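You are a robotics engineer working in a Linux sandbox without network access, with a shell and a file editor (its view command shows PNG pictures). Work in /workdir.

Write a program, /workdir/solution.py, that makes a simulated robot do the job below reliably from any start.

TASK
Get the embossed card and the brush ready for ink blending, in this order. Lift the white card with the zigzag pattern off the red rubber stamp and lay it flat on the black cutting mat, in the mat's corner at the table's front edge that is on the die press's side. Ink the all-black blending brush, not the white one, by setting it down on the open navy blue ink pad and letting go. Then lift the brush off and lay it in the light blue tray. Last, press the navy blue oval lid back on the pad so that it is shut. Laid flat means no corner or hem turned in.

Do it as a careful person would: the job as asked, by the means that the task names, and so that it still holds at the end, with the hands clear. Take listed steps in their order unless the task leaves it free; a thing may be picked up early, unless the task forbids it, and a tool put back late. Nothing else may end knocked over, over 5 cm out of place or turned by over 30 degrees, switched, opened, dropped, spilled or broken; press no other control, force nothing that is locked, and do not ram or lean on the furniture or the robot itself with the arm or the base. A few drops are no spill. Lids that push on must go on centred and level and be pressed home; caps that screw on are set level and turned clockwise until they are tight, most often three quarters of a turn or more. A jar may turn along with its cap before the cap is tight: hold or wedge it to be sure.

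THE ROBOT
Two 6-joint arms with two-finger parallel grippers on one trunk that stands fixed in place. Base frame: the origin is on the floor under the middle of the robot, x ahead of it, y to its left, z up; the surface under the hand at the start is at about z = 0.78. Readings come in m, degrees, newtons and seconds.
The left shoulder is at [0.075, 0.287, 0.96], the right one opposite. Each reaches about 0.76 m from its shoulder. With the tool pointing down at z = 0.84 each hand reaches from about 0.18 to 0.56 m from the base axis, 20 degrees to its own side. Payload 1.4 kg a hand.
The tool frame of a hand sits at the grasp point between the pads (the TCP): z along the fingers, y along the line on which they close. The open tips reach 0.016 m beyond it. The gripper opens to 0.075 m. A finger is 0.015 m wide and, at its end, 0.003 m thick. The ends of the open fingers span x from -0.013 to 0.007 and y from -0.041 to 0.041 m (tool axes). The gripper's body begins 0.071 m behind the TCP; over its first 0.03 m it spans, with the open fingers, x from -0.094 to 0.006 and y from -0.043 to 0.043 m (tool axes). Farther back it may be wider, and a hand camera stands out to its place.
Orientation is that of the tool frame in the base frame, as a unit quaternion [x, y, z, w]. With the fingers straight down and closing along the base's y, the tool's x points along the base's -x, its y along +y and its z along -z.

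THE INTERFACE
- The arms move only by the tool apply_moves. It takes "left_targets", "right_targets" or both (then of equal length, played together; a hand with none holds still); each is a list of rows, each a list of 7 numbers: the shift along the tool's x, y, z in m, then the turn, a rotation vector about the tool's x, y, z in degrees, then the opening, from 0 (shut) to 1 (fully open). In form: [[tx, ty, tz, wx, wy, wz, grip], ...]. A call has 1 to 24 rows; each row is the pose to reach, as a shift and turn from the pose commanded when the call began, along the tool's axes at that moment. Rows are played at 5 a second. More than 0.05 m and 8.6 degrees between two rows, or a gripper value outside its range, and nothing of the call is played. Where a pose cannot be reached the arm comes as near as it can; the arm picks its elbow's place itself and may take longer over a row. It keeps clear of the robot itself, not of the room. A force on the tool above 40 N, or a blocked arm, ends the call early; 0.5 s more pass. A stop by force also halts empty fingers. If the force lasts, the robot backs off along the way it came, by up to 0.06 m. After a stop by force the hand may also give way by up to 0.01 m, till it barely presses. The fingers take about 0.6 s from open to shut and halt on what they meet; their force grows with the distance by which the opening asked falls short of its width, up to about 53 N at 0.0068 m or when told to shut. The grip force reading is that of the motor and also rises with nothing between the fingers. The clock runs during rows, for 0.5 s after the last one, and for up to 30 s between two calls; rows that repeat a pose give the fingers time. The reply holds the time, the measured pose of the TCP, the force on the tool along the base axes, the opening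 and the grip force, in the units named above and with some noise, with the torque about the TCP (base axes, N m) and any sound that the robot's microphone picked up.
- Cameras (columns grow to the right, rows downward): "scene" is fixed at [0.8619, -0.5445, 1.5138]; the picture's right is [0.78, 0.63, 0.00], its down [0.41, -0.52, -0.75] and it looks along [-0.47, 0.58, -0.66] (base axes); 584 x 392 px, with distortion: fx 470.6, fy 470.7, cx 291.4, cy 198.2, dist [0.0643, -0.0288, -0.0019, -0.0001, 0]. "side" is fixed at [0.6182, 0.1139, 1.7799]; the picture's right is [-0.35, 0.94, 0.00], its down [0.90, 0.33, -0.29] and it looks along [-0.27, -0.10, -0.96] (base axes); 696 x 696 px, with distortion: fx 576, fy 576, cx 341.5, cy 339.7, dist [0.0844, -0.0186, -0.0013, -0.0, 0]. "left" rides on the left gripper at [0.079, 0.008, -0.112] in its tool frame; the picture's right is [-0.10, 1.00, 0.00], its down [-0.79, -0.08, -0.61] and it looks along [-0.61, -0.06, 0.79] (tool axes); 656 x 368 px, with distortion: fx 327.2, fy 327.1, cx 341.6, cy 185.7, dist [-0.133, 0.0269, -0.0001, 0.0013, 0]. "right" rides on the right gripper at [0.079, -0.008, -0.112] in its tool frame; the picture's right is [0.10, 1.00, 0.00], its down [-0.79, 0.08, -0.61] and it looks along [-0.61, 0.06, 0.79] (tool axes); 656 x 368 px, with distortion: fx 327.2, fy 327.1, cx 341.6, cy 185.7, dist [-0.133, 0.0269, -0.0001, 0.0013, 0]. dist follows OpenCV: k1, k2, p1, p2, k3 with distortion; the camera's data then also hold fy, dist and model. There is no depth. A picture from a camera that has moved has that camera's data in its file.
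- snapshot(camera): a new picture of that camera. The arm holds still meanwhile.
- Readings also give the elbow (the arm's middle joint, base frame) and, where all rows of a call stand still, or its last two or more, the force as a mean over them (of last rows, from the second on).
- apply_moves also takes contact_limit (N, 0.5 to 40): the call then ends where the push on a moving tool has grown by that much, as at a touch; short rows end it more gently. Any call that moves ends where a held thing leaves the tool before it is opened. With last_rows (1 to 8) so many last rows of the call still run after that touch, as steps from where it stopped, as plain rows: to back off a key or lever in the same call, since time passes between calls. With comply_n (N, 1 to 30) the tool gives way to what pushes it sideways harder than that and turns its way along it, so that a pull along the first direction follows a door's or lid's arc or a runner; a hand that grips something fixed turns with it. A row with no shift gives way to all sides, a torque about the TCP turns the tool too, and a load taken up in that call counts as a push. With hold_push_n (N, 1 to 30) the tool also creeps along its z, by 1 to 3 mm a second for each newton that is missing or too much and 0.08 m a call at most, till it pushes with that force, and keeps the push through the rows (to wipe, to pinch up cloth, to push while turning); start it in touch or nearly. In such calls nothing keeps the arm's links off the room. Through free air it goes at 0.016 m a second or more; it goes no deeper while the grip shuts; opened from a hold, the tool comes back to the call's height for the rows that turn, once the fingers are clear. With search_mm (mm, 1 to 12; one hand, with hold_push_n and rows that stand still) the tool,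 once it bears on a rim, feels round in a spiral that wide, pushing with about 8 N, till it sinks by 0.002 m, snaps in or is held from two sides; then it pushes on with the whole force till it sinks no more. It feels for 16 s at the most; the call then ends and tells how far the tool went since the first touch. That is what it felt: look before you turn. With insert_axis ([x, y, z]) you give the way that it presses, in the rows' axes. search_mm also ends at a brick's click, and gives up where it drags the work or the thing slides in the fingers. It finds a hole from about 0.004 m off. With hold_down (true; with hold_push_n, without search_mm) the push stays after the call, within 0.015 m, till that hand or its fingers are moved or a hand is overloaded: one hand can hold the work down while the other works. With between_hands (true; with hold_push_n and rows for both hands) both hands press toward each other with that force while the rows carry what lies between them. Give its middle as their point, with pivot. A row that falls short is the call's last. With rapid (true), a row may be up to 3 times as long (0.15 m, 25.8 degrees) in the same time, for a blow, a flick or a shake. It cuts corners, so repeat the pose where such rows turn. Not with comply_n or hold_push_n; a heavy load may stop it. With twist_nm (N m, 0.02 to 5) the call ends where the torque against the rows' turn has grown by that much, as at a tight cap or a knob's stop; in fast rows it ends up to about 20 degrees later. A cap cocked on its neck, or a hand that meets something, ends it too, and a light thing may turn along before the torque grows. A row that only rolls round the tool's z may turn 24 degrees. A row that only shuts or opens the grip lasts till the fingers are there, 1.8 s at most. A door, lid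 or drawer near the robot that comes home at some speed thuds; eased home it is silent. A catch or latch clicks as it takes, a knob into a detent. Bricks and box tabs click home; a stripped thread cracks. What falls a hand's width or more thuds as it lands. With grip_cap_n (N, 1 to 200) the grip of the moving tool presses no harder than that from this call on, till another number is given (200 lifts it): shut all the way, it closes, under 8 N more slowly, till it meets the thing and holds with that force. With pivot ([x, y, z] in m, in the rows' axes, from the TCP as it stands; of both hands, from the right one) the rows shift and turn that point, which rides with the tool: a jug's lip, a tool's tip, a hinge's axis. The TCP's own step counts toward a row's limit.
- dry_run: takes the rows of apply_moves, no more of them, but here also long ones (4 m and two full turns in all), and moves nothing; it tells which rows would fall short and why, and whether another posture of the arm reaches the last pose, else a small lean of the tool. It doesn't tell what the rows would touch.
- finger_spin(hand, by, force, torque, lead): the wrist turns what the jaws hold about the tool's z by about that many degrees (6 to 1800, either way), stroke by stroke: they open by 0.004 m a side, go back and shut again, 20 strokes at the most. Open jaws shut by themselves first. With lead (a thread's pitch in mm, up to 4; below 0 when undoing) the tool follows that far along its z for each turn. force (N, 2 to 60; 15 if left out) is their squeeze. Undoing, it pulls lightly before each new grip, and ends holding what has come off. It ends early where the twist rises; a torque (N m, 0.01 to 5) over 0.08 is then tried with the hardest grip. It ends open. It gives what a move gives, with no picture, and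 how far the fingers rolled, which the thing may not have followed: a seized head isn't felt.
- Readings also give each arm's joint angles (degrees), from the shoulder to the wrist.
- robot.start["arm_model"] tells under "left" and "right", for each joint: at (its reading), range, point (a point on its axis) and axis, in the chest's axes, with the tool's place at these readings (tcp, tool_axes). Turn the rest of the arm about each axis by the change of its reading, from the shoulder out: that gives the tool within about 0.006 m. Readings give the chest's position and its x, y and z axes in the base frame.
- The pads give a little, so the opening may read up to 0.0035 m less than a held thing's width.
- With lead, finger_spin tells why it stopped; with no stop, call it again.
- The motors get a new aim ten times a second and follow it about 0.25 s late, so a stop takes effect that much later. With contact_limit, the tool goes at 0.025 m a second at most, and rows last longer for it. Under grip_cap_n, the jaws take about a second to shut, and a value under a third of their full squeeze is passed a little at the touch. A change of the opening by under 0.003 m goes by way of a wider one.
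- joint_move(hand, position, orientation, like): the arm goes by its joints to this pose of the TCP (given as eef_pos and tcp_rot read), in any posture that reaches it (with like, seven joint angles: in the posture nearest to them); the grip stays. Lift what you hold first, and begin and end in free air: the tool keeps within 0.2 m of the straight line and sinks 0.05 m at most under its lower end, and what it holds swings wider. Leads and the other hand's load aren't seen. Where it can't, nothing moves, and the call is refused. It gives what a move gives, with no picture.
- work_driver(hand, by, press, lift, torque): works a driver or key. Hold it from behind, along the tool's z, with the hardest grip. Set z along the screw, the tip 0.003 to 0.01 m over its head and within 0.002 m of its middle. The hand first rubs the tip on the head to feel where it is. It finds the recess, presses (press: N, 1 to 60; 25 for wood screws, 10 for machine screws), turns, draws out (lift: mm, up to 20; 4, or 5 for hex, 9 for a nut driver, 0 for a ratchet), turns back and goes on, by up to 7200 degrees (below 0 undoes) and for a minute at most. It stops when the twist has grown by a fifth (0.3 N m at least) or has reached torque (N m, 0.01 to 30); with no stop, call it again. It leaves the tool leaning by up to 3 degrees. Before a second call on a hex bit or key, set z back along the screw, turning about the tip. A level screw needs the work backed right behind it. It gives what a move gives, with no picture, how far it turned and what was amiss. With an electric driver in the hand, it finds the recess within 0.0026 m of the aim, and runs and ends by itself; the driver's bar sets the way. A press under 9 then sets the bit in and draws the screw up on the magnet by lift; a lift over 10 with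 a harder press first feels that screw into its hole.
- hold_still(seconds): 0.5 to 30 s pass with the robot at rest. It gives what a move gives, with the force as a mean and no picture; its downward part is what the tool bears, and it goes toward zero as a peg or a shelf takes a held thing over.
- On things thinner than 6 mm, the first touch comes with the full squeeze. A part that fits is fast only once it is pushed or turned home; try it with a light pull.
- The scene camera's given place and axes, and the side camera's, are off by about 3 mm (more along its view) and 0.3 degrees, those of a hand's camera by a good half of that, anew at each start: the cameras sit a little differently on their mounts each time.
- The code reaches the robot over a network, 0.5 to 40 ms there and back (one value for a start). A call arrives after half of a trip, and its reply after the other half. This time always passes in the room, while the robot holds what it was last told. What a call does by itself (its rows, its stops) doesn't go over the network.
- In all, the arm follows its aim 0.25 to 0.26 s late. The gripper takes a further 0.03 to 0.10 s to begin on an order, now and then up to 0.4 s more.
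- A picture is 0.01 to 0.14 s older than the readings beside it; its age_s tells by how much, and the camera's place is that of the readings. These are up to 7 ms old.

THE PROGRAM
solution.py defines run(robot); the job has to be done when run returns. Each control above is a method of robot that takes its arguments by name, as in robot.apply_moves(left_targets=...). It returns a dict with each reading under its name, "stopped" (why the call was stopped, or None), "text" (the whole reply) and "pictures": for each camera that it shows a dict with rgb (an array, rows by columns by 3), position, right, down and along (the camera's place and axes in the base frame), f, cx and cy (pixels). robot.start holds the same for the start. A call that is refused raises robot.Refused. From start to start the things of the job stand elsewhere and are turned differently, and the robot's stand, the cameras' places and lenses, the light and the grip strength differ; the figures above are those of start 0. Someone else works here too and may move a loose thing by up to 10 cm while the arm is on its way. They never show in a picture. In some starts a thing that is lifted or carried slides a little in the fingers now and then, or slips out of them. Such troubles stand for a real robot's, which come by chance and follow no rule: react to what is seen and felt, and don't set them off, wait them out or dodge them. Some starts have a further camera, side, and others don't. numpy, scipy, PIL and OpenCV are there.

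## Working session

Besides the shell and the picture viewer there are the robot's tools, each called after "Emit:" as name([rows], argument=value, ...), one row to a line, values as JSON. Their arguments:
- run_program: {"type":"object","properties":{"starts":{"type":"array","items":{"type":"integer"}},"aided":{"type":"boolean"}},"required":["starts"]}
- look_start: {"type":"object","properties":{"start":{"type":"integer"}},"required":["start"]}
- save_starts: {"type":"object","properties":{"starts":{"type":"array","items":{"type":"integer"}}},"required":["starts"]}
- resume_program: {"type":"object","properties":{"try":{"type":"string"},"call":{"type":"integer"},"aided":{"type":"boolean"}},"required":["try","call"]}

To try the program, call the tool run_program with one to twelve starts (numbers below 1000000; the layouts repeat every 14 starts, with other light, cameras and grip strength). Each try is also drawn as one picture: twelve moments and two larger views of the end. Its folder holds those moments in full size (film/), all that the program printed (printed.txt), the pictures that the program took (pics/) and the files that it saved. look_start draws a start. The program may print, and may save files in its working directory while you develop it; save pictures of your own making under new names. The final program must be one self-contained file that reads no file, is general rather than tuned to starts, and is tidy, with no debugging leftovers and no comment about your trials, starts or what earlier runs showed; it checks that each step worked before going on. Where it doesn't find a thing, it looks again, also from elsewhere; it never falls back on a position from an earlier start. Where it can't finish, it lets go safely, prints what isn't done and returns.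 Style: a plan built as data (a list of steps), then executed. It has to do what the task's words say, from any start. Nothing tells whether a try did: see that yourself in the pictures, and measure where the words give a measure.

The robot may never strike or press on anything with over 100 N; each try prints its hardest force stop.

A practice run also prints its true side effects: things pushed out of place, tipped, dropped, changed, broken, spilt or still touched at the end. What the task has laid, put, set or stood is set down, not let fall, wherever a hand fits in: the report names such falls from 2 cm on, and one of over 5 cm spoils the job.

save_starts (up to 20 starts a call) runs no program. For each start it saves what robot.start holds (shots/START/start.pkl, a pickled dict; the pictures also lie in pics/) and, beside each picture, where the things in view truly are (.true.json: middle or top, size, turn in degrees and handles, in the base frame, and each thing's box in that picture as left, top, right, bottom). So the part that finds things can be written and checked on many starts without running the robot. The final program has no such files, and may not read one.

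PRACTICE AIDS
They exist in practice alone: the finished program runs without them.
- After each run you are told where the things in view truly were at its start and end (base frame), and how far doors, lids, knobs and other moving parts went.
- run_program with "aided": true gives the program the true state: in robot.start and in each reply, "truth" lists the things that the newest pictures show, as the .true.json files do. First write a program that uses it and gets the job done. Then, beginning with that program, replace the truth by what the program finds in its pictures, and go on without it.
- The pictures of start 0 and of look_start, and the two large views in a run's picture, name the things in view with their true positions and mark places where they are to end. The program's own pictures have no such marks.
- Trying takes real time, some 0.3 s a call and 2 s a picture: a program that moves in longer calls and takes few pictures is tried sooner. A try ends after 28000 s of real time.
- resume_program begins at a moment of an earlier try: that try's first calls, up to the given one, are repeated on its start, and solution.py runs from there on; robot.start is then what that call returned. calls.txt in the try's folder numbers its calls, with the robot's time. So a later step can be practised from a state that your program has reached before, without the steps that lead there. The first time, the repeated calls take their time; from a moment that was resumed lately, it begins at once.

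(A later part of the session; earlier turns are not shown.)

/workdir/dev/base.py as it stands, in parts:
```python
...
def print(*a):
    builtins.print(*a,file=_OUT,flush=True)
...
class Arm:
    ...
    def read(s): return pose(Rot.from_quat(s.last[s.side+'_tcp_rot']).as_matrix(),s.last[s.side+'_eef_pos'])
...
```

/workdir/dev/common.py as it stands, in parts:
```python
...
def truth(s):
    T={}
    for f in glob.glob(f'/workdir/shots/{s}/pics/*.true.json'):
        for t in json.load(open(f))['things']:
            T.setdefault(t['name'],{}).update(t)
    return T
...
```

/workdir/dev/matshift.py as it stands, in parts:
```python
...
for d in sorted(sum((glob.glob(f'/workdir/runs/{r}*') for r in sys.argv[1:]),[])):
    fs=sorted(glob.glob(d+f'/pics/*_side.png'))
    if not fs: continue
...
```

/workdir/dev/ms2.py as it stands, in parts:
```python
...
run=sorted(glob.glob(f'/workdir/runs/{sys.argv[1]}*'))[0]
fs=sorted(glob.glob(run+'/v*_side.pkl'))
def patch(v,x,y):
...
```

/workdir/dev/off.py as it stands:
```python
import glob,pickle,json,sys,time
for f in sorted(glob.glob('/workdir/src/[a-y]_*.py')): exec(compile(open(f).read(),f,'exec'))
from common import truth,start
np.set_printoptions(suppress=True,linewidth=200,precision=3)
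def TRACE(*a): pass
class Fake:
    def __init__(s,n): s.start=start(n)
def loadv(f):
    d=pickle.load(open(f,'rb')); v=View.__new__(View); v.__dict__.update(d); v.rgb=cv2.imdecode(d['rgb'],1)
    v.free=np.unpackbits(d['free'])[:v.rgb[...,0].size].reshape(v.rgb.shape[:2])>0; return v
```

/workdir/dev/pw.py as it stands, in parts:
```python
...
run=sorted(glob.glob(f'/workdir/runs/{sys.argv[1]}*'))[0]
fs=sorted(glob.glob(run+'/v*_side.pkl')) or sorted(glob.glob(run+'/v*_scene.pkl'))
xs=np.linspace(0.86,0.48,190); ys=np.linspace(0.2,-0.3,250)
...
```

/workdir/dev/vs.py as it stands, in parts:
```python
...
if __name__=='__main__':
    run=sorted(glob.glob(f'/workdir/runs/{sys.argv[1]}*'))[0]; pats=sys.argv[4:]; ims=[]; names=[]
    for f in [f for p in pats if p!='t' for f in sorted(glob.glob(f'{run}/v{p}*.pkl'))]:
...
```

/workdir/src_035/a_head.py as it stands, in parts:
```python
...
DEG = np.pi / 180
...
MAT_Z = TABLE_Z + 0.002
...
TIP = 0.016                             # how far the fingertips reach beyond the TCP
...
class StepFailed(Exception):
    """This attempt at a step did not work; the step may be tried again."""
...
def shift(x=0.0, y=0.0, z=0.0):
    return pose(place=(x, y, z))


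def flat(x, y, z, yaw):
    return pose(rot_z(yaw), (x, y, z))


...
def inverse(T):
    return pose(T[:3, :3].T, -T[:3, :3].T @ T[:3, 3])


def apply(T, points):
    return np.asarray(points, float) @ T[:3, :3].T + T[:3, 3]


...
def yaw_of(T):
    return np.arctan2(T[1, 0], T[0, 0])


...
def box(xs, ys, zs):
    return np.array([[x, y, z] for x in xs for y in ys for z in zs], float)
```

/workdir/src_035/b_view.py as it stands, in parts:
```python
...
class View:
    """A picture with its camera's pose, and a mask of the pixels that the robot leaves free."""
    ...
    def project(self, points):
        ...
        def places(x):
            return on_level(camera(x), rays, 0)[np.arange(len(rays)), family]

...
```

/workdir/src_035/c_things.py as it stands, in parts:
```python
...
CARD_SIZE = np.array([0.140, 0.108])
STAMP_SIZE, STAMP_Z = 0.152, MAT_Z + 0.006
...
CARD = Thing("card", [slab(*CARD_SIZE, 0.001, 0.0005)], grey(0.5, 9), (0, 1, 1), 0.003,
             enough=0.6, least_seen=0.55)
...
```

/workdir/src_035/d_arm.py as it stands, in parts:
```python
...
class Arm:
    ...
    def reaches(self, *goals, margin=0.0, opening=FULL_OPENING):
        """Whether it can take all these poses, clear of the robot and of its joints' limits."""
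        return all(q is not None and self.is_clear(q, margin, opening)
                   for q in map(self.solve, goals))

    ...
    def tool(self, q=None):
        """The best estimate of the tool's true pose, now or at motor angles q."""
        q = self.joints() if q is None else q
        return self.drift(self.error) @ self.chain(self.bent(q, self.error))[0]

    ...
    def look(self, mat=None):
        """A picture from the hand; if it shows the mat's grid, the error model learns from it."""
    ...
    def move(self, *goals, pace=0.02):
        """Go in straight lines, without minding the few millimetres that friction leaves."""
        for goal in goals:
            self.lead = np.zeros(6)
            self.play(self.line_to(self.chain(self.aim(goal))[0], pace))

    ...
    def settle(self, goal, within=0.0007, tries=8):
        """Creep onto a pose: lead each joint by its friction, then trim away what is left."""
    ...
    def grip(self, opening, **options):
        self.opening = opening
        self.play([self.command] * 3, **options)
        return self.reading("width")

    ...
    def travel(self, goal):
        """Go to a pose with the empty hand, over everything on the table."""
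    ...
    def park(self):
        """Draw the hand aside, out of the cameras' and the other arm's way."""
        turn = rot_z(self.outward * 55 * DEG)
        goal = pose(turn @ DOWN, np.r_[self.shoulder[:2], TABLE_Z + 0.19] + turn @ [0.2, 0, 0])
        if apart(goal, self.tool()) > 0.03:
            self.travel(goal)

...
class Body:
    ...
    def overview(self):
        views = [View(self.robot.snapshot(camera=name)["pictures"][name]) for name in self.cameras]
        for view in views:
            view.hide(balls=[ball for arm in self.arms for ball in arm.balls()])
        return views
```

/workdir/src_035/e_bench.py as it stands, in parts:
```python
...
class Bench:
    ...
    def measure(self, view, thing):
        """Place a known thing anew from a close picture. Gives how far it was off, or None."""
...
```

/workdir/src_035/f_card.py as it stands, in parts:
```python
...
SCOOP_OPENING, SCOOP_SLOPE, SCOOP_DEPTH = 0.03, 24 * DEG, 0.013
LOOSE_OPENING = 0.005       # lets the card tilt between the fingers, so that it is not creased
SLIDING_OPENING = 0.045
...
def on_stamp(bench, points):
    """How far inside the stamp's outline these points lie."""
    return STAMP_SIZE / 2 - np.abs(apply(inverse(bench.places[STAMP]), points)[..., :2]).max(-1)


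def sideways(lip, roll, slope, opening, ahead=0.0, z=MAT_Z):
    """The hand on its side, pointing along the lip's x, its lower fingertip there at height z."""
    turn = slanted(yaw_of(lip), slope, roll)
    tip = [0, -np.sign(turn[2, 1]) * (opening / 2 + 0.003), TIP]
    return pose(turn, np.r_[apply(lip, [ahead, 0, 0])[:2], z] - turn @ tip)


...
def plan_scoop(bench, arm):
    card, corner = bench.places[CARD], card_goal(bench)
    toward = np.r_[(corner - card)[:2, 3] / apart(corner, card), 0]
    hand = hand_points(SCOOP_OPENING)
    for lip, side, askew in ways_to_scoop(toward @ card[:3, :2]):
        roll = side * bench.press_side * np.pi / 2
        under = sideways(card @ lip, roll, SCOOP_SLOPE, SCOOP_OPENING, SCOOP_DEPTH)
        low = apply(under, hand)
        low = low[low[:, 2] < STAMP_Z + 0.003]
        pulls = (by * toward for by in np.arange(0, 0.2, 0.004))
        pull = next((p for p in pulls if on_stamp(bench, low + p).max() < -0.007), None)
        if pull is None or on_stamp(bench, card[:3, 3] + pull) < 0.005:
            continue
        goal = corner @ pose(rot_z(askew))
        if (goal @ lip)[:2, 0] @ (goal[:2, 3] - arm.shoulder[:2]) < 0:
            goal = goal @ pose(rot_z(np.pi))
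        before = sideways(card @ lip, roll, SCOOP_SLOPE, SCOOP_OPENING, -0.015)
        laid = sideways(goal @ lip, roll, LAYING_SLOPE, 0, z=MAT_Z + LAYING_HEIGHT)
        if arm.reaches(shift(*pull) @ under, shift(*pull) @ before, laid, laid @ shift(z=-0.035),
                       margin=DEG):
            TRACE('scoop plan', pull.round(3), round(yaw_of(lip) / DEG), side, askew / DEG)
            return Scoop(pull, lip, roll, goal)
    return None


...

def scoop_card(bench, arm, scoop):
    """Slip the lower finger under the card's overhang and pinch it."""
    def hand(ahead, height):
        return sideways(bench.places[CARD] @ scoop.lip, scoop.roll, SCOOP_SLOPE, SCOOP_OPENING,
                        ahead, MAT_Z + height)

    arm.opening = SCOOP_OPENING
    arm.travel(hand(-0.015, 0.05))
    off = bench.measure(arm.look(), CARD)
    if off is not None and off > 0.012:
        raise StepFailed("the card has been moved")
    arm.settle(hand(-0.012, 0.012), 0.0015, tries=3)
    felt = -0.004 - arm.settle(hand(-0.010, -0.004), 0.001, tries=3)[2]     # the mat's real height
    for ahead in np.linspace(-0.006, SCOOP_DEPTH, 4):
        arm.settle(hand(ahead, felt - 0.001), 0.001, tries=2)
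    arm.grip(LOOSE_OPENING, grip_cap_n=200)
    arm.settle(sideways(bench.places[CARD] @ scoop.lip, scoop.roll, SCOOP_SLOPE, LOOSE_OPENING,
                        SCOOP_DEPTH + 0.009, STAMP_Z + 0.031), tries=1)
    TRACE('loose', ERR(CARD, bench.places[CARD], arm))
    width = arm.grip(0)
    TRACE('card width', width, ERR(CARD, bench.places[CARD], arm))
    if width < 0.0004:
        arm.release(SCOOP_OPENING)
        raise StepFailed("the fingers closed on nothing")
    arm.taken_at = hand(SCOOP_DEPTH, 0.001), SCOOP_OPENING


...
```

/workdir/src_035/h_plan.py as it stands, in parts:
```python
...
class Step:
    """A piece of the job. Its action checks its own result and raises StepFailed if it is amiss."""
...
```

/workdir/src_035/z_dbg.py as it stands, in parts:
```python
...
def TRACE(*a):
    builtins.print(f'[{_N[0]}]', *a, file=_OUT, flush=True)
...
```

Emit:
run_program(starts=[29,48,52,53,55,101,106], aided=true)

```text
start 29: the program ran to its end; ended at 82 s after 67 calls; force stops 0; side effects: none; picture: runs/038_start29/film.png
truly, at the start (base frame, m): zigzag card middle [0.742, 0.069, 0.789], its own corners [[0.654, 0.069, 0.789], [0.72, -0.016, 0.788], [0.831, 0.07, 0.789], [0.764, 0.155, 0.789]], 100% lying open; near left corner of the cutting mat top [0.555, 0.105, 0.782], turned -90.0 degrees; blending brush middle [0.245, 0.132, 0.792], turned -43.0 degrees; ink pad middle [0.401, -0.035, 0.787], turned 96.0 degrees; powder tray top [0.332, -0.323, 0.783], turned -167.0 degrees; ink pad lid middle [0.26, -0.1, 0.786], turned -90.0 degrees; heat tool switch middle [0.517, -0.178, 0.838], slid to 0.0 (shut 0.0, open 0.01); powder tray middle [0.332, -0.323, 0.791], turned -167.0 degrees; heat tool middle [0.546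, -0.122, 0.808], turned 62.0 degrees; heat tool stand middle [0.543, -0.129, 0.793], turned to -0.0 degrees (shut 0.0, open 80.0); clear press plate middle [0.485, 0.318, 0.781], turned -88.0 degrees; opal powder jar middle [0.675, -0.218, 0.799], turned -152.0 degrees; card offcut middle [0.54, 0.448, 0.78], its own corners [[0.491, 0.448, 0.78], [0.497, 0.425, 0.78], [0.589, 0.448, 0.78], [0.583, 0.471, 0.78]], 100% lying open; graph paper middle [0.702, -0.128, 0.783], its own corners [[0.63, 0.024, 0.783], [0.574, -0.237, 0.783], [0.774, -0.28, 0.783], [0.83, -0.019, 0.783]], 100% lying open
truly, at the end (base frame, m): zigzag card middle [0.696, 0.078, 0.789], its own corners [[0.607, 0.082, 0.789], [0.67, -0.007, 0.789], [0.784, 0.074, 0.789], [0.722, 0.162, 0.789]], 100% lying open; near left corner of the cutting mat top [0.555, 0.105, 0.782], turned -90.0 degrees; blending brush middle [0.245, 0.132, 0.792], turned -43.0 degrees; ink pad middle [0.401, -0.035, 0.787], turned 96.0 degrees; powder tray top [0.332, -0.323, 0.783], turned -167.0 degrees; powder tray middle [0.332, -0.323, 0.791], turned -167.0 degrees; heatproof tile middle [0.508, -0.505, 0.783], turned -90.0 degrees; clear press plate middle [0.485, 0.318, 0.781], turned -88.0 degrees; ink pad lid middle [0.26, -0.1, 0.786], turned -90.0 degrees; card offcut middle [0.54, 0.448, 0.78], its own corners [[0.491, 0.448, 0.78], [0.497, 0.425, 0.78], [0.589, 0.448, 0.78], [0.583, 0.471, 0.78]], 100% lying open; heat tool cord middle [0.495, -0.691, 0.785]
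truly, parts that move: heat tool switch slides from 0 (shut) to 10 (open) mm: 0 at the start, 0 to 0 on the way, 0 at the end; heat tool stand turns from 0 (shut) to 80 (open) degrees: -0 at the start, -0 to -0 on the way, -0 at the end; die press crank turns from 0 (shut) to 1432 (open) degrees: 0 at the start, 0 to 0 on the way, 0 at the end; press bed slides from 0 (shut) to 270 (open) mm: 0 at the start, 0 to 0 on the way, 0 at the end
Trying to lift the card off the stamp and lay it on the mat: enough
Not done: lift the card off the stamp and lay it on the mat

start 48: the program ran to its end; ended at 95 s after 79 calls; force stops 0; side effects: none; picture: runs/038_start48/film.png
truly, at the start (base frame, m): zigzag card middle [0.742, 0.069, 0.789], its own corners [[0.654, 0.069, 0.789], [0.72, -0.016, 0.788], [0.831, 0.07, 0.789], [0.764, 0.155, 0.789]], 100% lying open; near left corner of the cutting mat top [0.555, 0.105, 0.782], turned -90.0 degrees; blending brush middle [0.256, 0.149, 0.792], turned 39.0 degrees; ink pad middle [0.37, -0.126, 0.787], turned -96.0 degrees; powder tray top [0.298, -0.382, 0.783], turned 11.0 degrees; ink pad lid middle [0.26, -0.1, 0.786], turned -90.0 degrees; heat tool switch middle [0.517, -0.178, 0.838], slid to 0.0 (shut 0.0, open 0.01); heat tool middle [0.546, -0.122, 0.808], turned 62.0 degrees; heat tool stand middle [0.543, -0.129, 0.793], turned to -0.0 degrees (shut 0.0, open 80.0); powder tray middle [0.298, -0.382, 0.791], turned 11.0 degrees; clear press plate middle [0.485, 0.318, 0.781], turned -88.0 degrees; opal powder jar middle [0.675, -0.218, 0.799], turned -152.0 degrees
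truly, at the end (base frame, m): zigzag card middle [0.695, 0.08, 0.789], its own corners [[0.606, 0.08, 0.789], [0.672, -0.005, 0.789], [0.783, 0.08, 0.789], [0.717, 0.165, 0.789]], 100% lying open; near left corner of the cutting mat top [0.555, 0.105, 0.782], turned -90.0 degrees; blending brush middle [0.256, 0.149, 0.792], turned 39.0 degrees; ink pad middle [0.37, -0.126, 0.787], turned -96.0 degrees; powder tray top [0.298, -0.382, 0.783], turned 11.0 degrees; powder tray middle [0.298, -0.382, 0.791], turned 11.0 degrees; clear press plate middle [0.485, 0.318, 0.781], turned -88.0 degrees; heatproof tile middle [0.508, -0.505, 0.783], turned -90.0 degrees; card offcut middle [0.54, 0.448, 0.78], its own corners [[0.491, 0.448, 0.78], [0.497, 0.425, 0.78], [0.589, 0.448, 0.78], [0.583, 0.471, 0.78]], 100% lying open; ink pad lid middle [0.26, -0.1, 0.786], turned -90.0 degrees; heat tool cord middle [0.495, -0.691, 0.785]
truly, parts that move: heat tool switch slides from 0 (shut) to 10 (open) mm: 0 at the start, 0 to 0 on the way, 0 at the end; heat tool stand turns from 0 (shut) to 80 (open) degrees: -0 at the start, -0 to -0 on the way, -0 at the end; press bed slides from 0 (shut) to 270 (open) mm: 0 at the start, 0 to 0 on the way, 0 at the end; die press crank turns from 0 (shut) to 1432 (open) degrees: 0 at the start, 0 to 0 on the way, 0 at the end
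Trying to lift the card off the stamp and lay it on the mat: enough
Not done: lift the card off the stamp and lay it on the mat

start 52: the program ran to its end; ended at 75 s after 65 calls; force stops 0; side effects: none; picture: runs/038_start52/film.png
truly, at the start (base frame, m): zigzag card middle [0.547, 0.574, 0.789], its own corners [[0.484, 0.511, 0.789], [0.592, 0.498, 0.788], [0.609, 0.637, 0.789], [0.501, 0.65, 0.789]], 100% lying open; near left corner of the cutting mat top [0.389, 0.467, 0.782], turned -45.0 degrees; blending brush middle [0.279, 0.375, 0.792], turned -63.0 degrees; ink pad middle [0.382, 0.252, 0.787], turned -50.0 degrees; powder tray top [0.507, -0.076, 0.783], turned 71.0 degrees; clear press plate middle [0.189, 0.568, 0.781], turned -43.0 degrees; powder tray middle [0.507, -0.076, 0.791], turned 71.0 degrees; die storage board middle [0.325, 0.696, 0.781], turned -47.0 degrees; lattice cover die middle [0.327, 0.697, 0.782], turned -49.0 degrees; rubber background stamp middle [0.499, 0.6, 0.785], turned -38.0 degrees; heat tool middle [0.543, 0.3, 0.808], turned 107.0 degrees; card offcut middle [0.136, 0.699, 0.78], its own corners [[0.101, 0.664, 0.78], [0.122, 0.652, 0.78], [0.171, 0.733, 0.78], [0.15, 0.746, 0.78]], 100% lying open; heat tool stand middle [0.546, 0.293, 0.793], turned to -0.0 degrees (shut 0.0, open 80.0); heat tool switch middle [0.562, 0.24, 0.838], slid to 0.0 (shut 0.0, open 0.01); die press crank middle [0.264, 0.853, 0.915], turned to 0.0 degrees (shut 0.0, open 1432.0); cutting mat middle [0.642, 0.427, 0.781], turned -45.0 degrees
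truly, at the end (base frame, m): zigzag card middle [0.509, 0.548, 0.789], its own corners [[0.446, 0.486, 0.789], [0.553, 0.471, 0.789], [0.572, 0.609, 0.789], [0.465, 0.624, 0.789]], 100% lying open; near left corner of the cutting mat top [0.389, 0.467, 0.782], turned -45.0 degrees; blending brush middle [0.279, 0.375, 0.792], turned -63.0 degrees; ink pad middle [0.382, 0.252, 0.787], turned -50.0 degrees; powder tray top [0.507, -0.076, 0.783], turned 71.0 degrees; clear press plate middle [0.189, 0.568, 0.781], turned -43.0 degrees; card offcut middle [0.136, 0.699, 0.78], its own corners [[0.101, 0.664, 0.78], [0.122, 0.652, 0.78], [0.171, 0.733, 0.78], [0.15, 0.746, 0.78]], 100% lying open; die storage board middle [0.325, 0.696, 0.781], turned -47.0 degrees; lattice cover die middle [0.327, 0.697, 0.782], turned -49.0 degrees; rubber background stamp middle [0.499, 0.6, 0.785], turned -38.0 degrees; die press crank middle [0.264, 0.853, 0.915], turned to 0.0 degrees (shut 0.0, open 1432.0); ink pad lid middle [0.325, 0.113, 0.786], turned -45.0 degrees; heat tool middle [0.543, 0.3, 0.808], turned 107.0 degrees; press bed middle [0.06, 0.866, 0.825], slid to 0.0 (shut 0.0, open 0.27); heat tool stand middle [0.546, 0.293, 0.793], turned to -0.0 degrees (shut 0.0, open 80.0)
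truly, parts that move: heat tool stand turns from 0 (shut) to 80 (open) degrees: -0 at the start, -0 to -0 on the way, -0 at the end; heat tool switch slides from 0 (shut) to 10 (open) mm: 0 at the start, 0 to 0 on the way, 0 at the end; die press crank turns from 0 (shut) to 1432 (open) degrees: 0 at the start, 0 to 0 on the way, 0 at the end; press bed slides from 0 (shut) to 270 (open) mm: 0 at the start, 0 to 0 on the way, 0 at the end
Trying to lift the card off the stamp and lay it on the mat: enough
Not done: lift the card off the stamp and lay it on the mat

start 53: the program ran to its end; ended at 81 s after 66 calls; force stops 0; side effects: none; picture: runs/038_start53/film.png
truly, at the start (base frame, m): zigzag card middle [0.742, 0.069, 0.789], its own corners [[0.654, 0.069, 0.789], [0.72, -0.016, 0.788], [0.831, 0.07, 0.789], [0.764, 0.155, 0.789]], 100% lying open; near left corner of the cutting mat top [0.555, 0.105, 0.782], turned -90.0 degrees; blending brush middle [0.343, 0.177, 0.792], turned -162.0 degrees; ink pad middle [0.377, -0.055, 0.787], turned 120.0 degrees; powder tray top [0.346, -0.294, 0.783], turned -175.0 degrees; ink pad lid middle [0.26, -0.1, 0.786], turned -90.0 degrees; heat tool switch middle [0.517, -0.178, 0.838], slid to 0.0 (shut 0.0, open 0.01); powder tray middle [0.346, -0.294, 0.791], turned -175.0 degrees; heat tool middle [0.546, -0.122, 0.808], turned 62.0 degrees; heat tool stand middle [0.543, -0.129, 0.793], turned to -0.0 degrees (shut 0.0, open 80.0); clear press plate middle [0.485, 0.318, 0.781], turned -88.0 degrees; opal powder jar middle [0.675, -0.218, 0.799], turned -152.0 degrees; graph paper middle [0.702, -0.128, 0.783], its own corners [[0.63, 0.024, 0.783], [0.574, -0.237, 0.783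], [0.774, -0.28, 0.783], [0.83, -0.019, 0.783]], 100% lying open; card offcut middle [0.54, 0.448, 0.78], its own corners [[0.491, 0.448, 0.78], [0.497, 0.425, 0.78], [0.589, 0.448, 0.78], [0.583, 0.471, 0.78]], 100% lying open; cutting mat middle [0.706, -0.102, 0.781], turned -90.0 degrees
truly, at the end (base frame, m): zigzag card middle [0.697, 0.078, 0.789], its own corners [[0.609, 0.079, 0.789], [0.674, -0.007, 0.789], [0.786, 0.078, 0.789], [0.721, 0.164, 0.789]], 100% lying open; near left corner of the cutting mat top [0.555, 0.105, 0.782], turned -90.0 degrees; blending brush middle [0.343, 0.177, 0.792], turned -162.0 degrees; ink pad middle [0.377, -0.055, 0.787], turned 120.0 degrees; powder tray top [0.346, -0.294, 0.783], turned -175.0 degrees; powder tray middle [0.346, -0.294, 0.791], turned -175.0 degrees; heatproof tile middle [0.508, -0.505, 0.783], turned -90.0 degrees; clear press plate middle [0.485, 0.318, 0.781], turned -88.0 degrees; card offcut middle [0.54, 0.448, 0.78], its own corners [[0.491, 0.448, 0.78], [0.497, 0.425, 0.78], [0.589, 0.448, 0.78], [0.583, 0.471, 0.78]], 100% lying open; ink pad lid middle [0.26, -0.1, 0.786], turned -90.0 degrees; heat tool cord middle [0.496, -0.691, 0.785]
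truly, parts that move: heat tool switch slides from 0 (shut) to 10 (open) mm: 0 at the start, 0 to 0 on the way, 0 at the end; heat tool stand turns from 0 (shut) to 80 (open) degrees: -0 at the start, -0 to -0 on the way, -0 at the end; die press crank turns from 0 (shut) to 1432 (open) degrees: 0 at the start, 0 to 0 on the way, 0 at the end; press bed slides from 0 (shut) to 270 (open) mm: 0 at the start, 0 to 0 on the way, 0 at the end
Trying to lift the card off the stamp and lay it on the mat: enough
Not done: lift the card off the stamp and lay it on the mat

start 55: the program ran to its end; ended at 84 s after 69 calls; force stops 0; side effects: none; picture: runs/038_start55/film.png
truly, at the start (base frame, m): zigzag card middle [0.742, 0.069, 0.789], its own corners [[0.654, 0.069, 0.789], [0.72, -0.016, 0.788], [0.831, 0.07, 0.789], [0.764, 0.155, 0.789]], 100% lying open; near left corner of the cutting mat top [0.555, 0.105, 0.782], turned -90.0 degrees; blending brush middle [0.332, 0.039, 0.792], turned 176.0 degrees; ink pad middle [0.39, -0.067, 0.787], turned 116.0 degrees; powder tray top [0.289, -0.332, 0.783], turned -130.0 degrees; ink pad lid middle [0.26, -0.1, 0.786], turned -90.0 degrees; powder tray middle [0.289, -0.332, 0.791], turned -130.0 degrees; heat tool switch middle [0.517, -0.178, 0.838], slid to 0.0 (shut 0.0, open 0.01); heat tool middle [0.546, -0.122, 0.808], turned 62.0 degrees; heat tool stand middle [0.543, -0.129, 0.793], turned to -0.0 degrees (shut 0.0, open 80.0); clear press plate middle [0.485, 0.318, 0.781], turned -88.0 degrees; opal powder jar middle [0.675, -0.218, 0.799], turned -152.0 degrees; card offcut middle [0.54, 0.448, 0.78], its own corners [[0.491, 0.448, 0.78], [0.497, 0.425, 0.78], [0.589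, 0.448, 0.78], [0.583, 0.471, 0.78]], 100% lying open
truly, at the end (base frame, m): zigzag card middle [0.696, 0.08, 0.789], its own corners [[0.608, 0.08, 0.789], [0.674, -0.006, 0.789], [0.784, 0.08, 0.789], [0.718, 0.165, 0.789]], 100% lying open; near left corner of the cutting mat top [0.555, 0.105, 0.782], turned -90.0 degrees; blending brush middle [0.332, 0.039, 0.792], turned 176.0 degrees; ink pad middle [0.39, -0.067, 0.787], turned 116.0 degrees; powder tray top [0.289, -0.332, 0.783], turned -130.0 degrees; powder tray middle [0.289, -0.332, 0.791], turned -130.0 degrees; clear press plate middle [0.485, 0.318, 0.781], turned -88.0 degrees; heatproof tile middle [0.508, -0.505, 0.783], turned -90.0 degrees; card offcut middle [0.54, 0.448, 0.78], its own corners [[0.491, 0.448, 0.78], [0.497, 0.425, 0.78], [0.589, 0.448, 0.78], [0.583, 0.471, 0.78]], 100% lying open; ink pad lid middle [0.26, -0.1, 0.786], turned -90.0 degrees; heat tool cord middle [0.495, -0.691, 0.785]
truly, parts that move: heat tool switch slides from 0 (shut) to 10 (open) mm: 0 at the start, 0 to 0 on the way, 0 at the end; heat tool stand turns from 0 (shut) to 80 (open) degrees: -0 at the start, -0 to -0 on the way, -0 at the end; die press crank turns from 0 (shut) to 1432 (open) degrees: 0 at the start, 0 to 0 on the way, 0 at the end; press bed slides from 0 (shut) to 270 (open) mm: 0 at the start, 0 to 0 on the way, 0 at the end
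Trying to lift the card off the stamp and lay it on the mat: enough
Not done: lift the card off the stamp and lay it on the mat

start 101: the program ran to its end; ended at 90 s after 73 calls; force stops 0; side effects: none; picture: runs/038_start101/film.png
truly, at the start (base frame, m): zigzag card middle [0.742, 0.069, 0.789], its own corners [[0.654, 0.069, 0.789], [0.72, -0.016, 0.788], [0.831, 0.07, 0.789], [0.764, 0.155, 0.789]], 100% lying open; near left corner of the cutting mat top [0.555, 0.105, 0.782], turned -90.0 degrees; blending brush middle [0.289, 0.082, 0.792], turned 49.0 degrees; ink pad middle [0.385, -0.067, 0.787], turned -98.0 degrees; powder tray top [0.29, -0.309, 0.783], turned 79.0 degrees; ink pad lid middle [0.26, -0.1, 0.786], turned -90.0 degrees; heat tool switch middle [0.517, -0.178, 0.838], slid to 0.0 (shut 0.0, open 0.01); powder tray middle [0.29, -0.309, 0.791], turned 79.0 degrees; heat tool middle [0.546, -0.122, 0.808], turned 62.0 degrees; heat tool stand middle [0.543, -0.129, 0.793], turned to -0.0 degrees (shut 0.0, open 80.0); clear press plate middle [0.485, 0.318, 0.781], turned -88.0 degrees; opal powder jar middle [0.675, -0.218, 0.799], turned -152.0 degrees; card offcut middle [0.54, 0.448, 0.78], its own corners [[0.491, 0.448, 0.78], [0.497, 0.425, 0.78], [0.589, 0.448, 0.78], [0.583, 0.471, 0.78]], 100% lying open; graph paper middle [0.702, -0.128, 0.783], its own corners [[0.63, 0.024, 0.783], [0.574, -0.237, 0.783], [0.774, -0.28, 0.783], [0.83, -0.019, 0.783]], 100% lying open
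truly, at the end (base frame, m): zigzag card middle [0.696, 0.079, 0.789], its own corners [[0.608, 0.079, 0.789], [0.674, -0.006, 0.789], [0.785, 0.079, 0.789], [0.718, 0.165, 0.789]], 100% lying open; near left corner of the cutting mat top [0.555, 0.105, 0.782], turned -90.0 degrees; blending brush middle [0.289, 0.082, 0.792], turned 49.0 degrees; ink pad middle [0.385, -0.067, 0.787], turned -98.0 degrees; powder tray top [0.29, -0.309, 0.783], turned 79.0 degrees; powder tray middle [0.29, -0.309, 0.791], turned 79.0 degrees; heatproof tile middle [0.508, -0.505, 0.783], turned -90.0 degrees; clear press plate middle [0.485, 0.318, 0.781], turned -88.0 degrees; ink pad lid middle [0.26, -0.1, 0.786], turned -90.0 degrees; card offcut middle [0.54, 0.448, 0.78], its own corners [[0.491, 0.448, 0.78], [0.497, 0.425, 0.78], [0.589, 0.448, 0.78], [0.583, 0.471, 0.78]], 100% lying open; heat tool cord middle [0.495, -0.691, 0.785]
truly, parts that move: heat tool switch slides from 0 (shut) to 10 (open) mm: 0 at the start, 0 to 0 on the way, 0 at the end; heat tool stand turns from 0 (shut) to 80 (open) degrees: -0 at the start, -0 to -0 on the way, -0 at the end; press bed slides from 0 (shut) to 270 (open) mm: 0 at the start, 0 to 0 on the way, 0 at the end; die press crank turns from 0 (shut) to 1432 (open) degrees: 0 at the start, 0 to 0 on the way, 0 at the end
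Trying to lift the card off the stamp and lay it on the mat: enough
Not done: lift the card off the stamp and lay it on the mat

start 106: the program ran to its end; ended at 91 s after 71 calls; force stops 0; side effects: none; picture: runs/038_start106/film.png
truly, at the start (base frame, m): zigzag card middle [0.792, 0.319, 0.789], its own corners [[0.704, 0.319, 0.789], [0.77, 0.234, 0.788], [0.881, 0.32, 0.789], [0.814, 0.405, 0.789]], 100% lying open; near left corner of the cutting mat top [0.605, 0.355, 0.782], turned -90.0 degrees; blending brush middle [0.421, 0.429, 0.792], turned -178.0 degrees; ink pad middle [0.457, 0.223, 0.787], turned -87.0 degrees; powder tray top [0.348, -0.106, 0.783], turned 60.0 degrees; ink pad lid middle [0.31, 0.15, 0.786], turned -90.0 degrees; powder tray middle [0.348, -0.106, 0.791], turned 60.0 degrees; heat tool switch middle [0.567, 0.072, 0.838], slid to 0.0 (shut 0.0, open 0.01); heat tool middle [0.596, 0.128, 0.808], turned 62.0 degrees; heat tool stand middle [0.593, 0.121, 0.793], turned to -0.0 degrees (shut 0.0, open 80.0); heatproof tile middle [0.558, -0.255, 0.783], turned -90.0 degrees; clear press plate middle [0.535, 0.568, 0.781], turned -88.0 degrees
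truly, at the end (base frame, m): zigzag card middle [0.747, 0.328, 0.789], its own corners [[0.658, 0.329, 0.789], [0.723, 0.243, 0.789], [0.835, 0.327, 0.789], [0.77, 0.413, 0.789]], 100% lying open; near left corner of the cutting mat top [0.605, 0.355, 0.782], turned -90.0 degrees; blending brush middle [0.421, 0.429, 0.792], turned -178.0 degrees; ink pad middle [0.457, 0.223, 0.787], turned -87.0 degrees; powder tray top [0.348, -0.106, 0.783], turned 60.0 degrees; ink pad lid middle [0.31, 0.15, 0.786], turned -90.0 degrees; heat tool cord middle [0.546, -0.441, 0.785]; clear press plate middle [0.535, 0.568, 0.781], turned -88.0 degrees; powder tray middle [0.348, -0.106, 0.791], turned 60.0 degrees
truly, parts that move: heat tool switch slides from 0 (shut) to 10 (open) mm: 0 at the start, 0 to 0 on the way, 0 at the end; heat tool stand turns from 0 (shut) to 80 (open) degrees: -0 at the start, -0 to -0 on the way, -0 at the end
Trying to lift the card off the stamp and lay it on the mat: enough
Not done: lift the card off the stamp and lay it on the mat
```

```bash
cd /workdir && cat > dev/ms3.py <<'EOF'
# ms3.py RUN : mat shift and powder change in every fixed view, in the mat's frame
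from vs import *
import re
def patch(v,M,x,y):
    xs=np.arange(*x,0.001); ys=np.arange(*y,0.001)
    P=apply(M,np.stack([*np.meshgrid(xs,ys,indexing='ij'),np.zeros((len(xs),len(ys)))],-1))
    m=v.project(P.reshape(-1,3)).reshape(len(xs),len(ys),2).astype(np.float32)
    return cv2.remap(cv2.cvtColor(v.rgb,cv2.COLOR_RGB2GRAY),m[...,0],m[...,1],cv2.INTER_CUBIC).astype(np.float32)
def pic(f):
    d=json.load(open(f[:-4]+'.json')); d['rgb']=cv2.imread(f)[...,::-1]; return View(d)
for run in sorted(glob.glob(f'/workdir/runs/{sys.argv[1]}*')):
    lay=int(run.split('start')[1])%14
    M={8:flat(0.756,0.148,0.782,0),10:flat(0.642,0.427,0.782,45*DEG)}.get(lay,flat(0.706,-0.102,0.782,0))
    fs=sorted(glob.glob(run+'/v*_side.pkl')) or sorted(glob.glob(run+'/v*_scene.pkl')); ld=loadv
    if not fs: fs=sorted(glob.glob(run+'/pics/*_side.png')) or sorted(glob.glob(run+'/pics/*_scene.png')); ld=pic
    v0=ld(fs[2]); out=[]
    for f in fs[-int(sys.argv[2]):]:
        v=ld(f); r=(-0.24,-0.15),(-0.12,0.06); h=(-0.086,0.074),(-0.09,0.03)
        try: W=cv2.findTransformECC(patch(v0,M,*r),patch(v,M,*r),np.eye(2,3,dtype=np.float32),cv2.MOTION_TRANSLATION)[1]
        except cv2.error: W=np.full((2,3),np.nan)
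        a,b=patch(v0,M,*h),patch(v,M,*h)
        out.append(f'{np.hypot(*W[:,2]):.2f}mm/{np.abs(a-b*a.mean()/b.mean()).mean():.1f}')
    print(run.split('/')[-1],fs[0][-9:-4],*out)
EOF
cd dev; python ms3.py 038 3; for d in ../runs/038*; do echo $d $(grep -o 'touch.*\|moved.*' $d/out.txt | cut -c1-12); echo "  CARD" $(grep CARD $d/out.txt | awk '{printf "%s:%s ",$3,$4}'); echo "  MAT " $(grep '] MAT' $d/out.txt | awk '{printf "%s:%s ",$3,$4}'); done
```

```text
038_start101 _side 0.02mm/2.9 0.02mm/2.8 0.02mm/2.9
038_start106 _side 0.03mm/2.0 0.02mm/1.7 0.04mm/1.7
038_start29 _side 0.03mm/2.2 0.01mm/2.3 0.07mm/2.2
038_start48 _side 0.00mm/3.0 0.03mm/2.9 0.03mm/3.0
038_start52 _side 0.02mm/3.1 0.02mm/2.2 0.11mm/2.2
038_start53 _side 0.01mm/1.8 0.00mm/1.9 0.04mm/1.8
038_start55 _side 0.02mm/2.7 0.04mm/2.7 0.03mm/2.7
../runs/038_start101 touch 0.0450 moved 0.0041
  CARD 6.0:3.13 2.0:3.04 -2.0:2.72 -6.0:2.44
  MAT  8.0:6.32 6.5:6.02 5.0:3.83 3.5:2.42 2.0:1.73 0.5:1.93 -1.0:1.54 -2.5:1.35
../runs/038_start106 touch 0.0392 moved 0.0047
  CARD 6.0:3.78 2.0:1.27 -2.0:1.31 -6.0:0.75
  MAT  8.0:6.9 6.5:6.2 5.0:2.75 3.5:1.54 2.0:0.24 0.5:0.02 -1.0:-0.12 -2.5:-0.12 -4.0:-0.34
../runs/038_start29 touch 0.0392 moved 0.0037
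  CARD 6.0:2.89 2.0:0.43 -2.0:-2.72 -6.0:-2.92
  MAT  8.0:8.31 6.5:5.21 5.0:1.8 3.5:1.89 2.0:0.85 0.5:-1.55 -1.0:-2.58 -2.5:-4.32 -4.0:-4.32 -5.5:-4.56 -7.0:-4.19
../runs/038_start48 touch 0.0392 moved 0.0024
  CARD 6.0:6.12 2.0:-0.04 -2.0:-1.85 -6.0:-1.42
  MAT  8.0:7.64 6.5:5.56 5.0:3.85 3.5:2.85 2.0:1.95 0.5:-0.14 -1.0:-1.83 -2.5:-2.24 -4.0:-2.36 -5.5:-2.37 -7.0:-2.6
../runs/038_start52 touch 0.0392 moved 0.0044
  CARD 6.0:2.5 2.0:1.3 -2.0:0.93 -6.0:0.44
  MAT  8.0:4.58 6.5:4.78 5.0:2.9 3.5:1.0 2.0:0.1 0.5:0.3 -1.0:0.01 -2.5:0.01 -4.0:-0.28
../runs/038_start53 touch 0.0392 moved None
  CARD 6.0:9.3 2.0:4.55 -2.0:4.54 -6.0:4.53
  MAT  8.0:7.57 6.5:5.7 5.0:5.2 3.5:4.21 2.0:4.11 0.5:4.02
../runs/038_start55 touch 0.0392 moved 0.0037
  CARD 6.0:4.57 2.0:1.28 -2.0:-3.71 -6.0:-3.41
  MAT  8.0:9.14 6.5:7.25 5.0:4.75 3.5:2.86 2.0:-0.64 0.5:-1.14 -1.0:-2.04 -2.5:-4.43 -4.0:-4.63 -5.5:-4.92 -7.0:-4.83
```

```bash
cd /workdir && cat dev/ed.py && python - <<'EOF'
p='/workdir/src/f_card.py'
s=open(p).read()
old=s[s.index('def scoop_card'):s.index('    arm.grip(LOOSE_OPENING, grip_cap_n=200)')]
new='''def feel_height(bench, arm, scoop):
    """Touch the card where the stamp bears it. Gives how much higher than reckoned things lie."""
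    lip = bench.places[CARD] @ scoop.lip
    spots = apply(bench.places[CARD], box(*np.outer(CARD_SIZE, np.linspace(-0.35, 0.35, 9)), (0,)))
    borne = [flat(*spot, yaw_of(lip)) for spot in spots[on_stamp(bench, spots) > 0.012]]
    for spot in sorted(borne, key=partial(apart, lip)):
        touch = sideways(spot, scoop.roll, SCOOP_SLOPE, SCOOP_OPENING, z=STAMP_Z + 0.001)
        if arm.reaches(shift(z=-0.012) @ touch, shift(z=0.03) @ touch):
            arm.travel(shift(z=0.03) @ touch)
            arm.settle(shift(z=0.01) @ touch, 0.0015, tries=2)
            felt = 0.002
            for _ in range(3):
                felt -= FEELING_STEP + arm.settle(shift(z=felt - FEELING_STEP) @ touch, tries=1)[2]
            arm.move(shift(z=0.03) @ touch, pace=0.01)
            return felt
    return 0.0


def scoop_card(bench, arm, scoop):
    """Slip the lower finger under the card's overhang, without dragging the mat, and pinch it."""
    def hand(ahead, height):
        return sideways(bench.places[CARD] @ scoop.lip, scoop.roll, SCOOP_SLOPE, SCOOP_OPENING,
                        ahead, MAT_Z + felt + height)

    arm.opening = SCOOP_OPENING
    felt = feel_height(bench, arm, scoop)
    TRACE('felt', felt)
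    arm.move(hand(-0.015, 0.05))
    off = bench.measure(arm.look(), CARD)
    if off is not None and off > 0.012:
        raise StepFailed("the card has been moved")
    arm.settle(hand(-RUN_UP, 0.008), 0.0015, tries=2)
    sag = 0.0
    for ahead in np.linspace(-RUN_UP, SCOOP_DEPTH, 10)[1:]:
        height = np.interp(ahead, (-RUN_UP, -0.01, 0.005), (0.005, 0.0017, 0.0008))
        sag += 0.7 * (arm.settle(hand(ahead, height + sag), tries=1)[2] - sag)
        TRACE('GLIDE', round(ahead * 1000), round((arm.tool() - hand(ahead, 0))[2, 3] * 1000, 1), round(sag * 1000, 1))
'''
s=s.replace(old,new)
s=s.replace('''LOOSE_OPENING = 0.005 ''','''RUN_UP = 0.03               # over which the finger is brought to its height before the card's edge
FEELING_STEP = 0.005
LOOSE_OPENING = 0.005 ''')
s=s.replace("before = sideways(card @ lip, roll, SCOOP_SLOPE, SCOOP_OPENING, -0.015)","before = sideways(card @ lip, roll, SCOOP_SLOPE, SCOOP_OPENING, -RUN_UP)")
open(p,'w').write(s)
EOF
cat > dev/r_card.py <<'EOF'


def last_look(bench):
    for arm in bench.body.arms: arm.park()
    bench.body.overview()
PLAN = PLAN[:4] + [Step('look', last_look, 1)]
_lay = lay_card
def lay_card(bench, arm, scoop):
    t = SPY.truth.get('zigzag card')
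    if t:
        c = apply(inverse(arm.tool()), t['own_corners']); a, b = c[np.argsort(c[:, 2])[:2]]
        TRACE('DEPTH', round((TIP - (a[2] + (b[2] - a[2]) * (0 - a[0]) / (b[0] - a[0]))) * 1000, 1))
    _lay(bench, arm, scoop)
EOF
./build.sh r_card.py
```

```text
def sub(f,a,b):
    f='/workdir/src/'+[x for x in __import__('os').listdir('/workdir/src') if x.startswith(f)][0]
    s=open(f).read(); assert s.count(a)>=1,(f,a); open(f,'w').write(s.replace(a,b))
def block(f,a,z,b):
    """replace from the start of a up to (not including) z"""
    f='/workdir/src/'+[x for x in __import__('os').listdir('/workdir/src') if x.startswith(f)][0]
    s=open(f).read(); i=s.index(a); j=s.index(z,i+1) if z else len(s); open(f,'w').write(s[:i]+b+s[j:])
```

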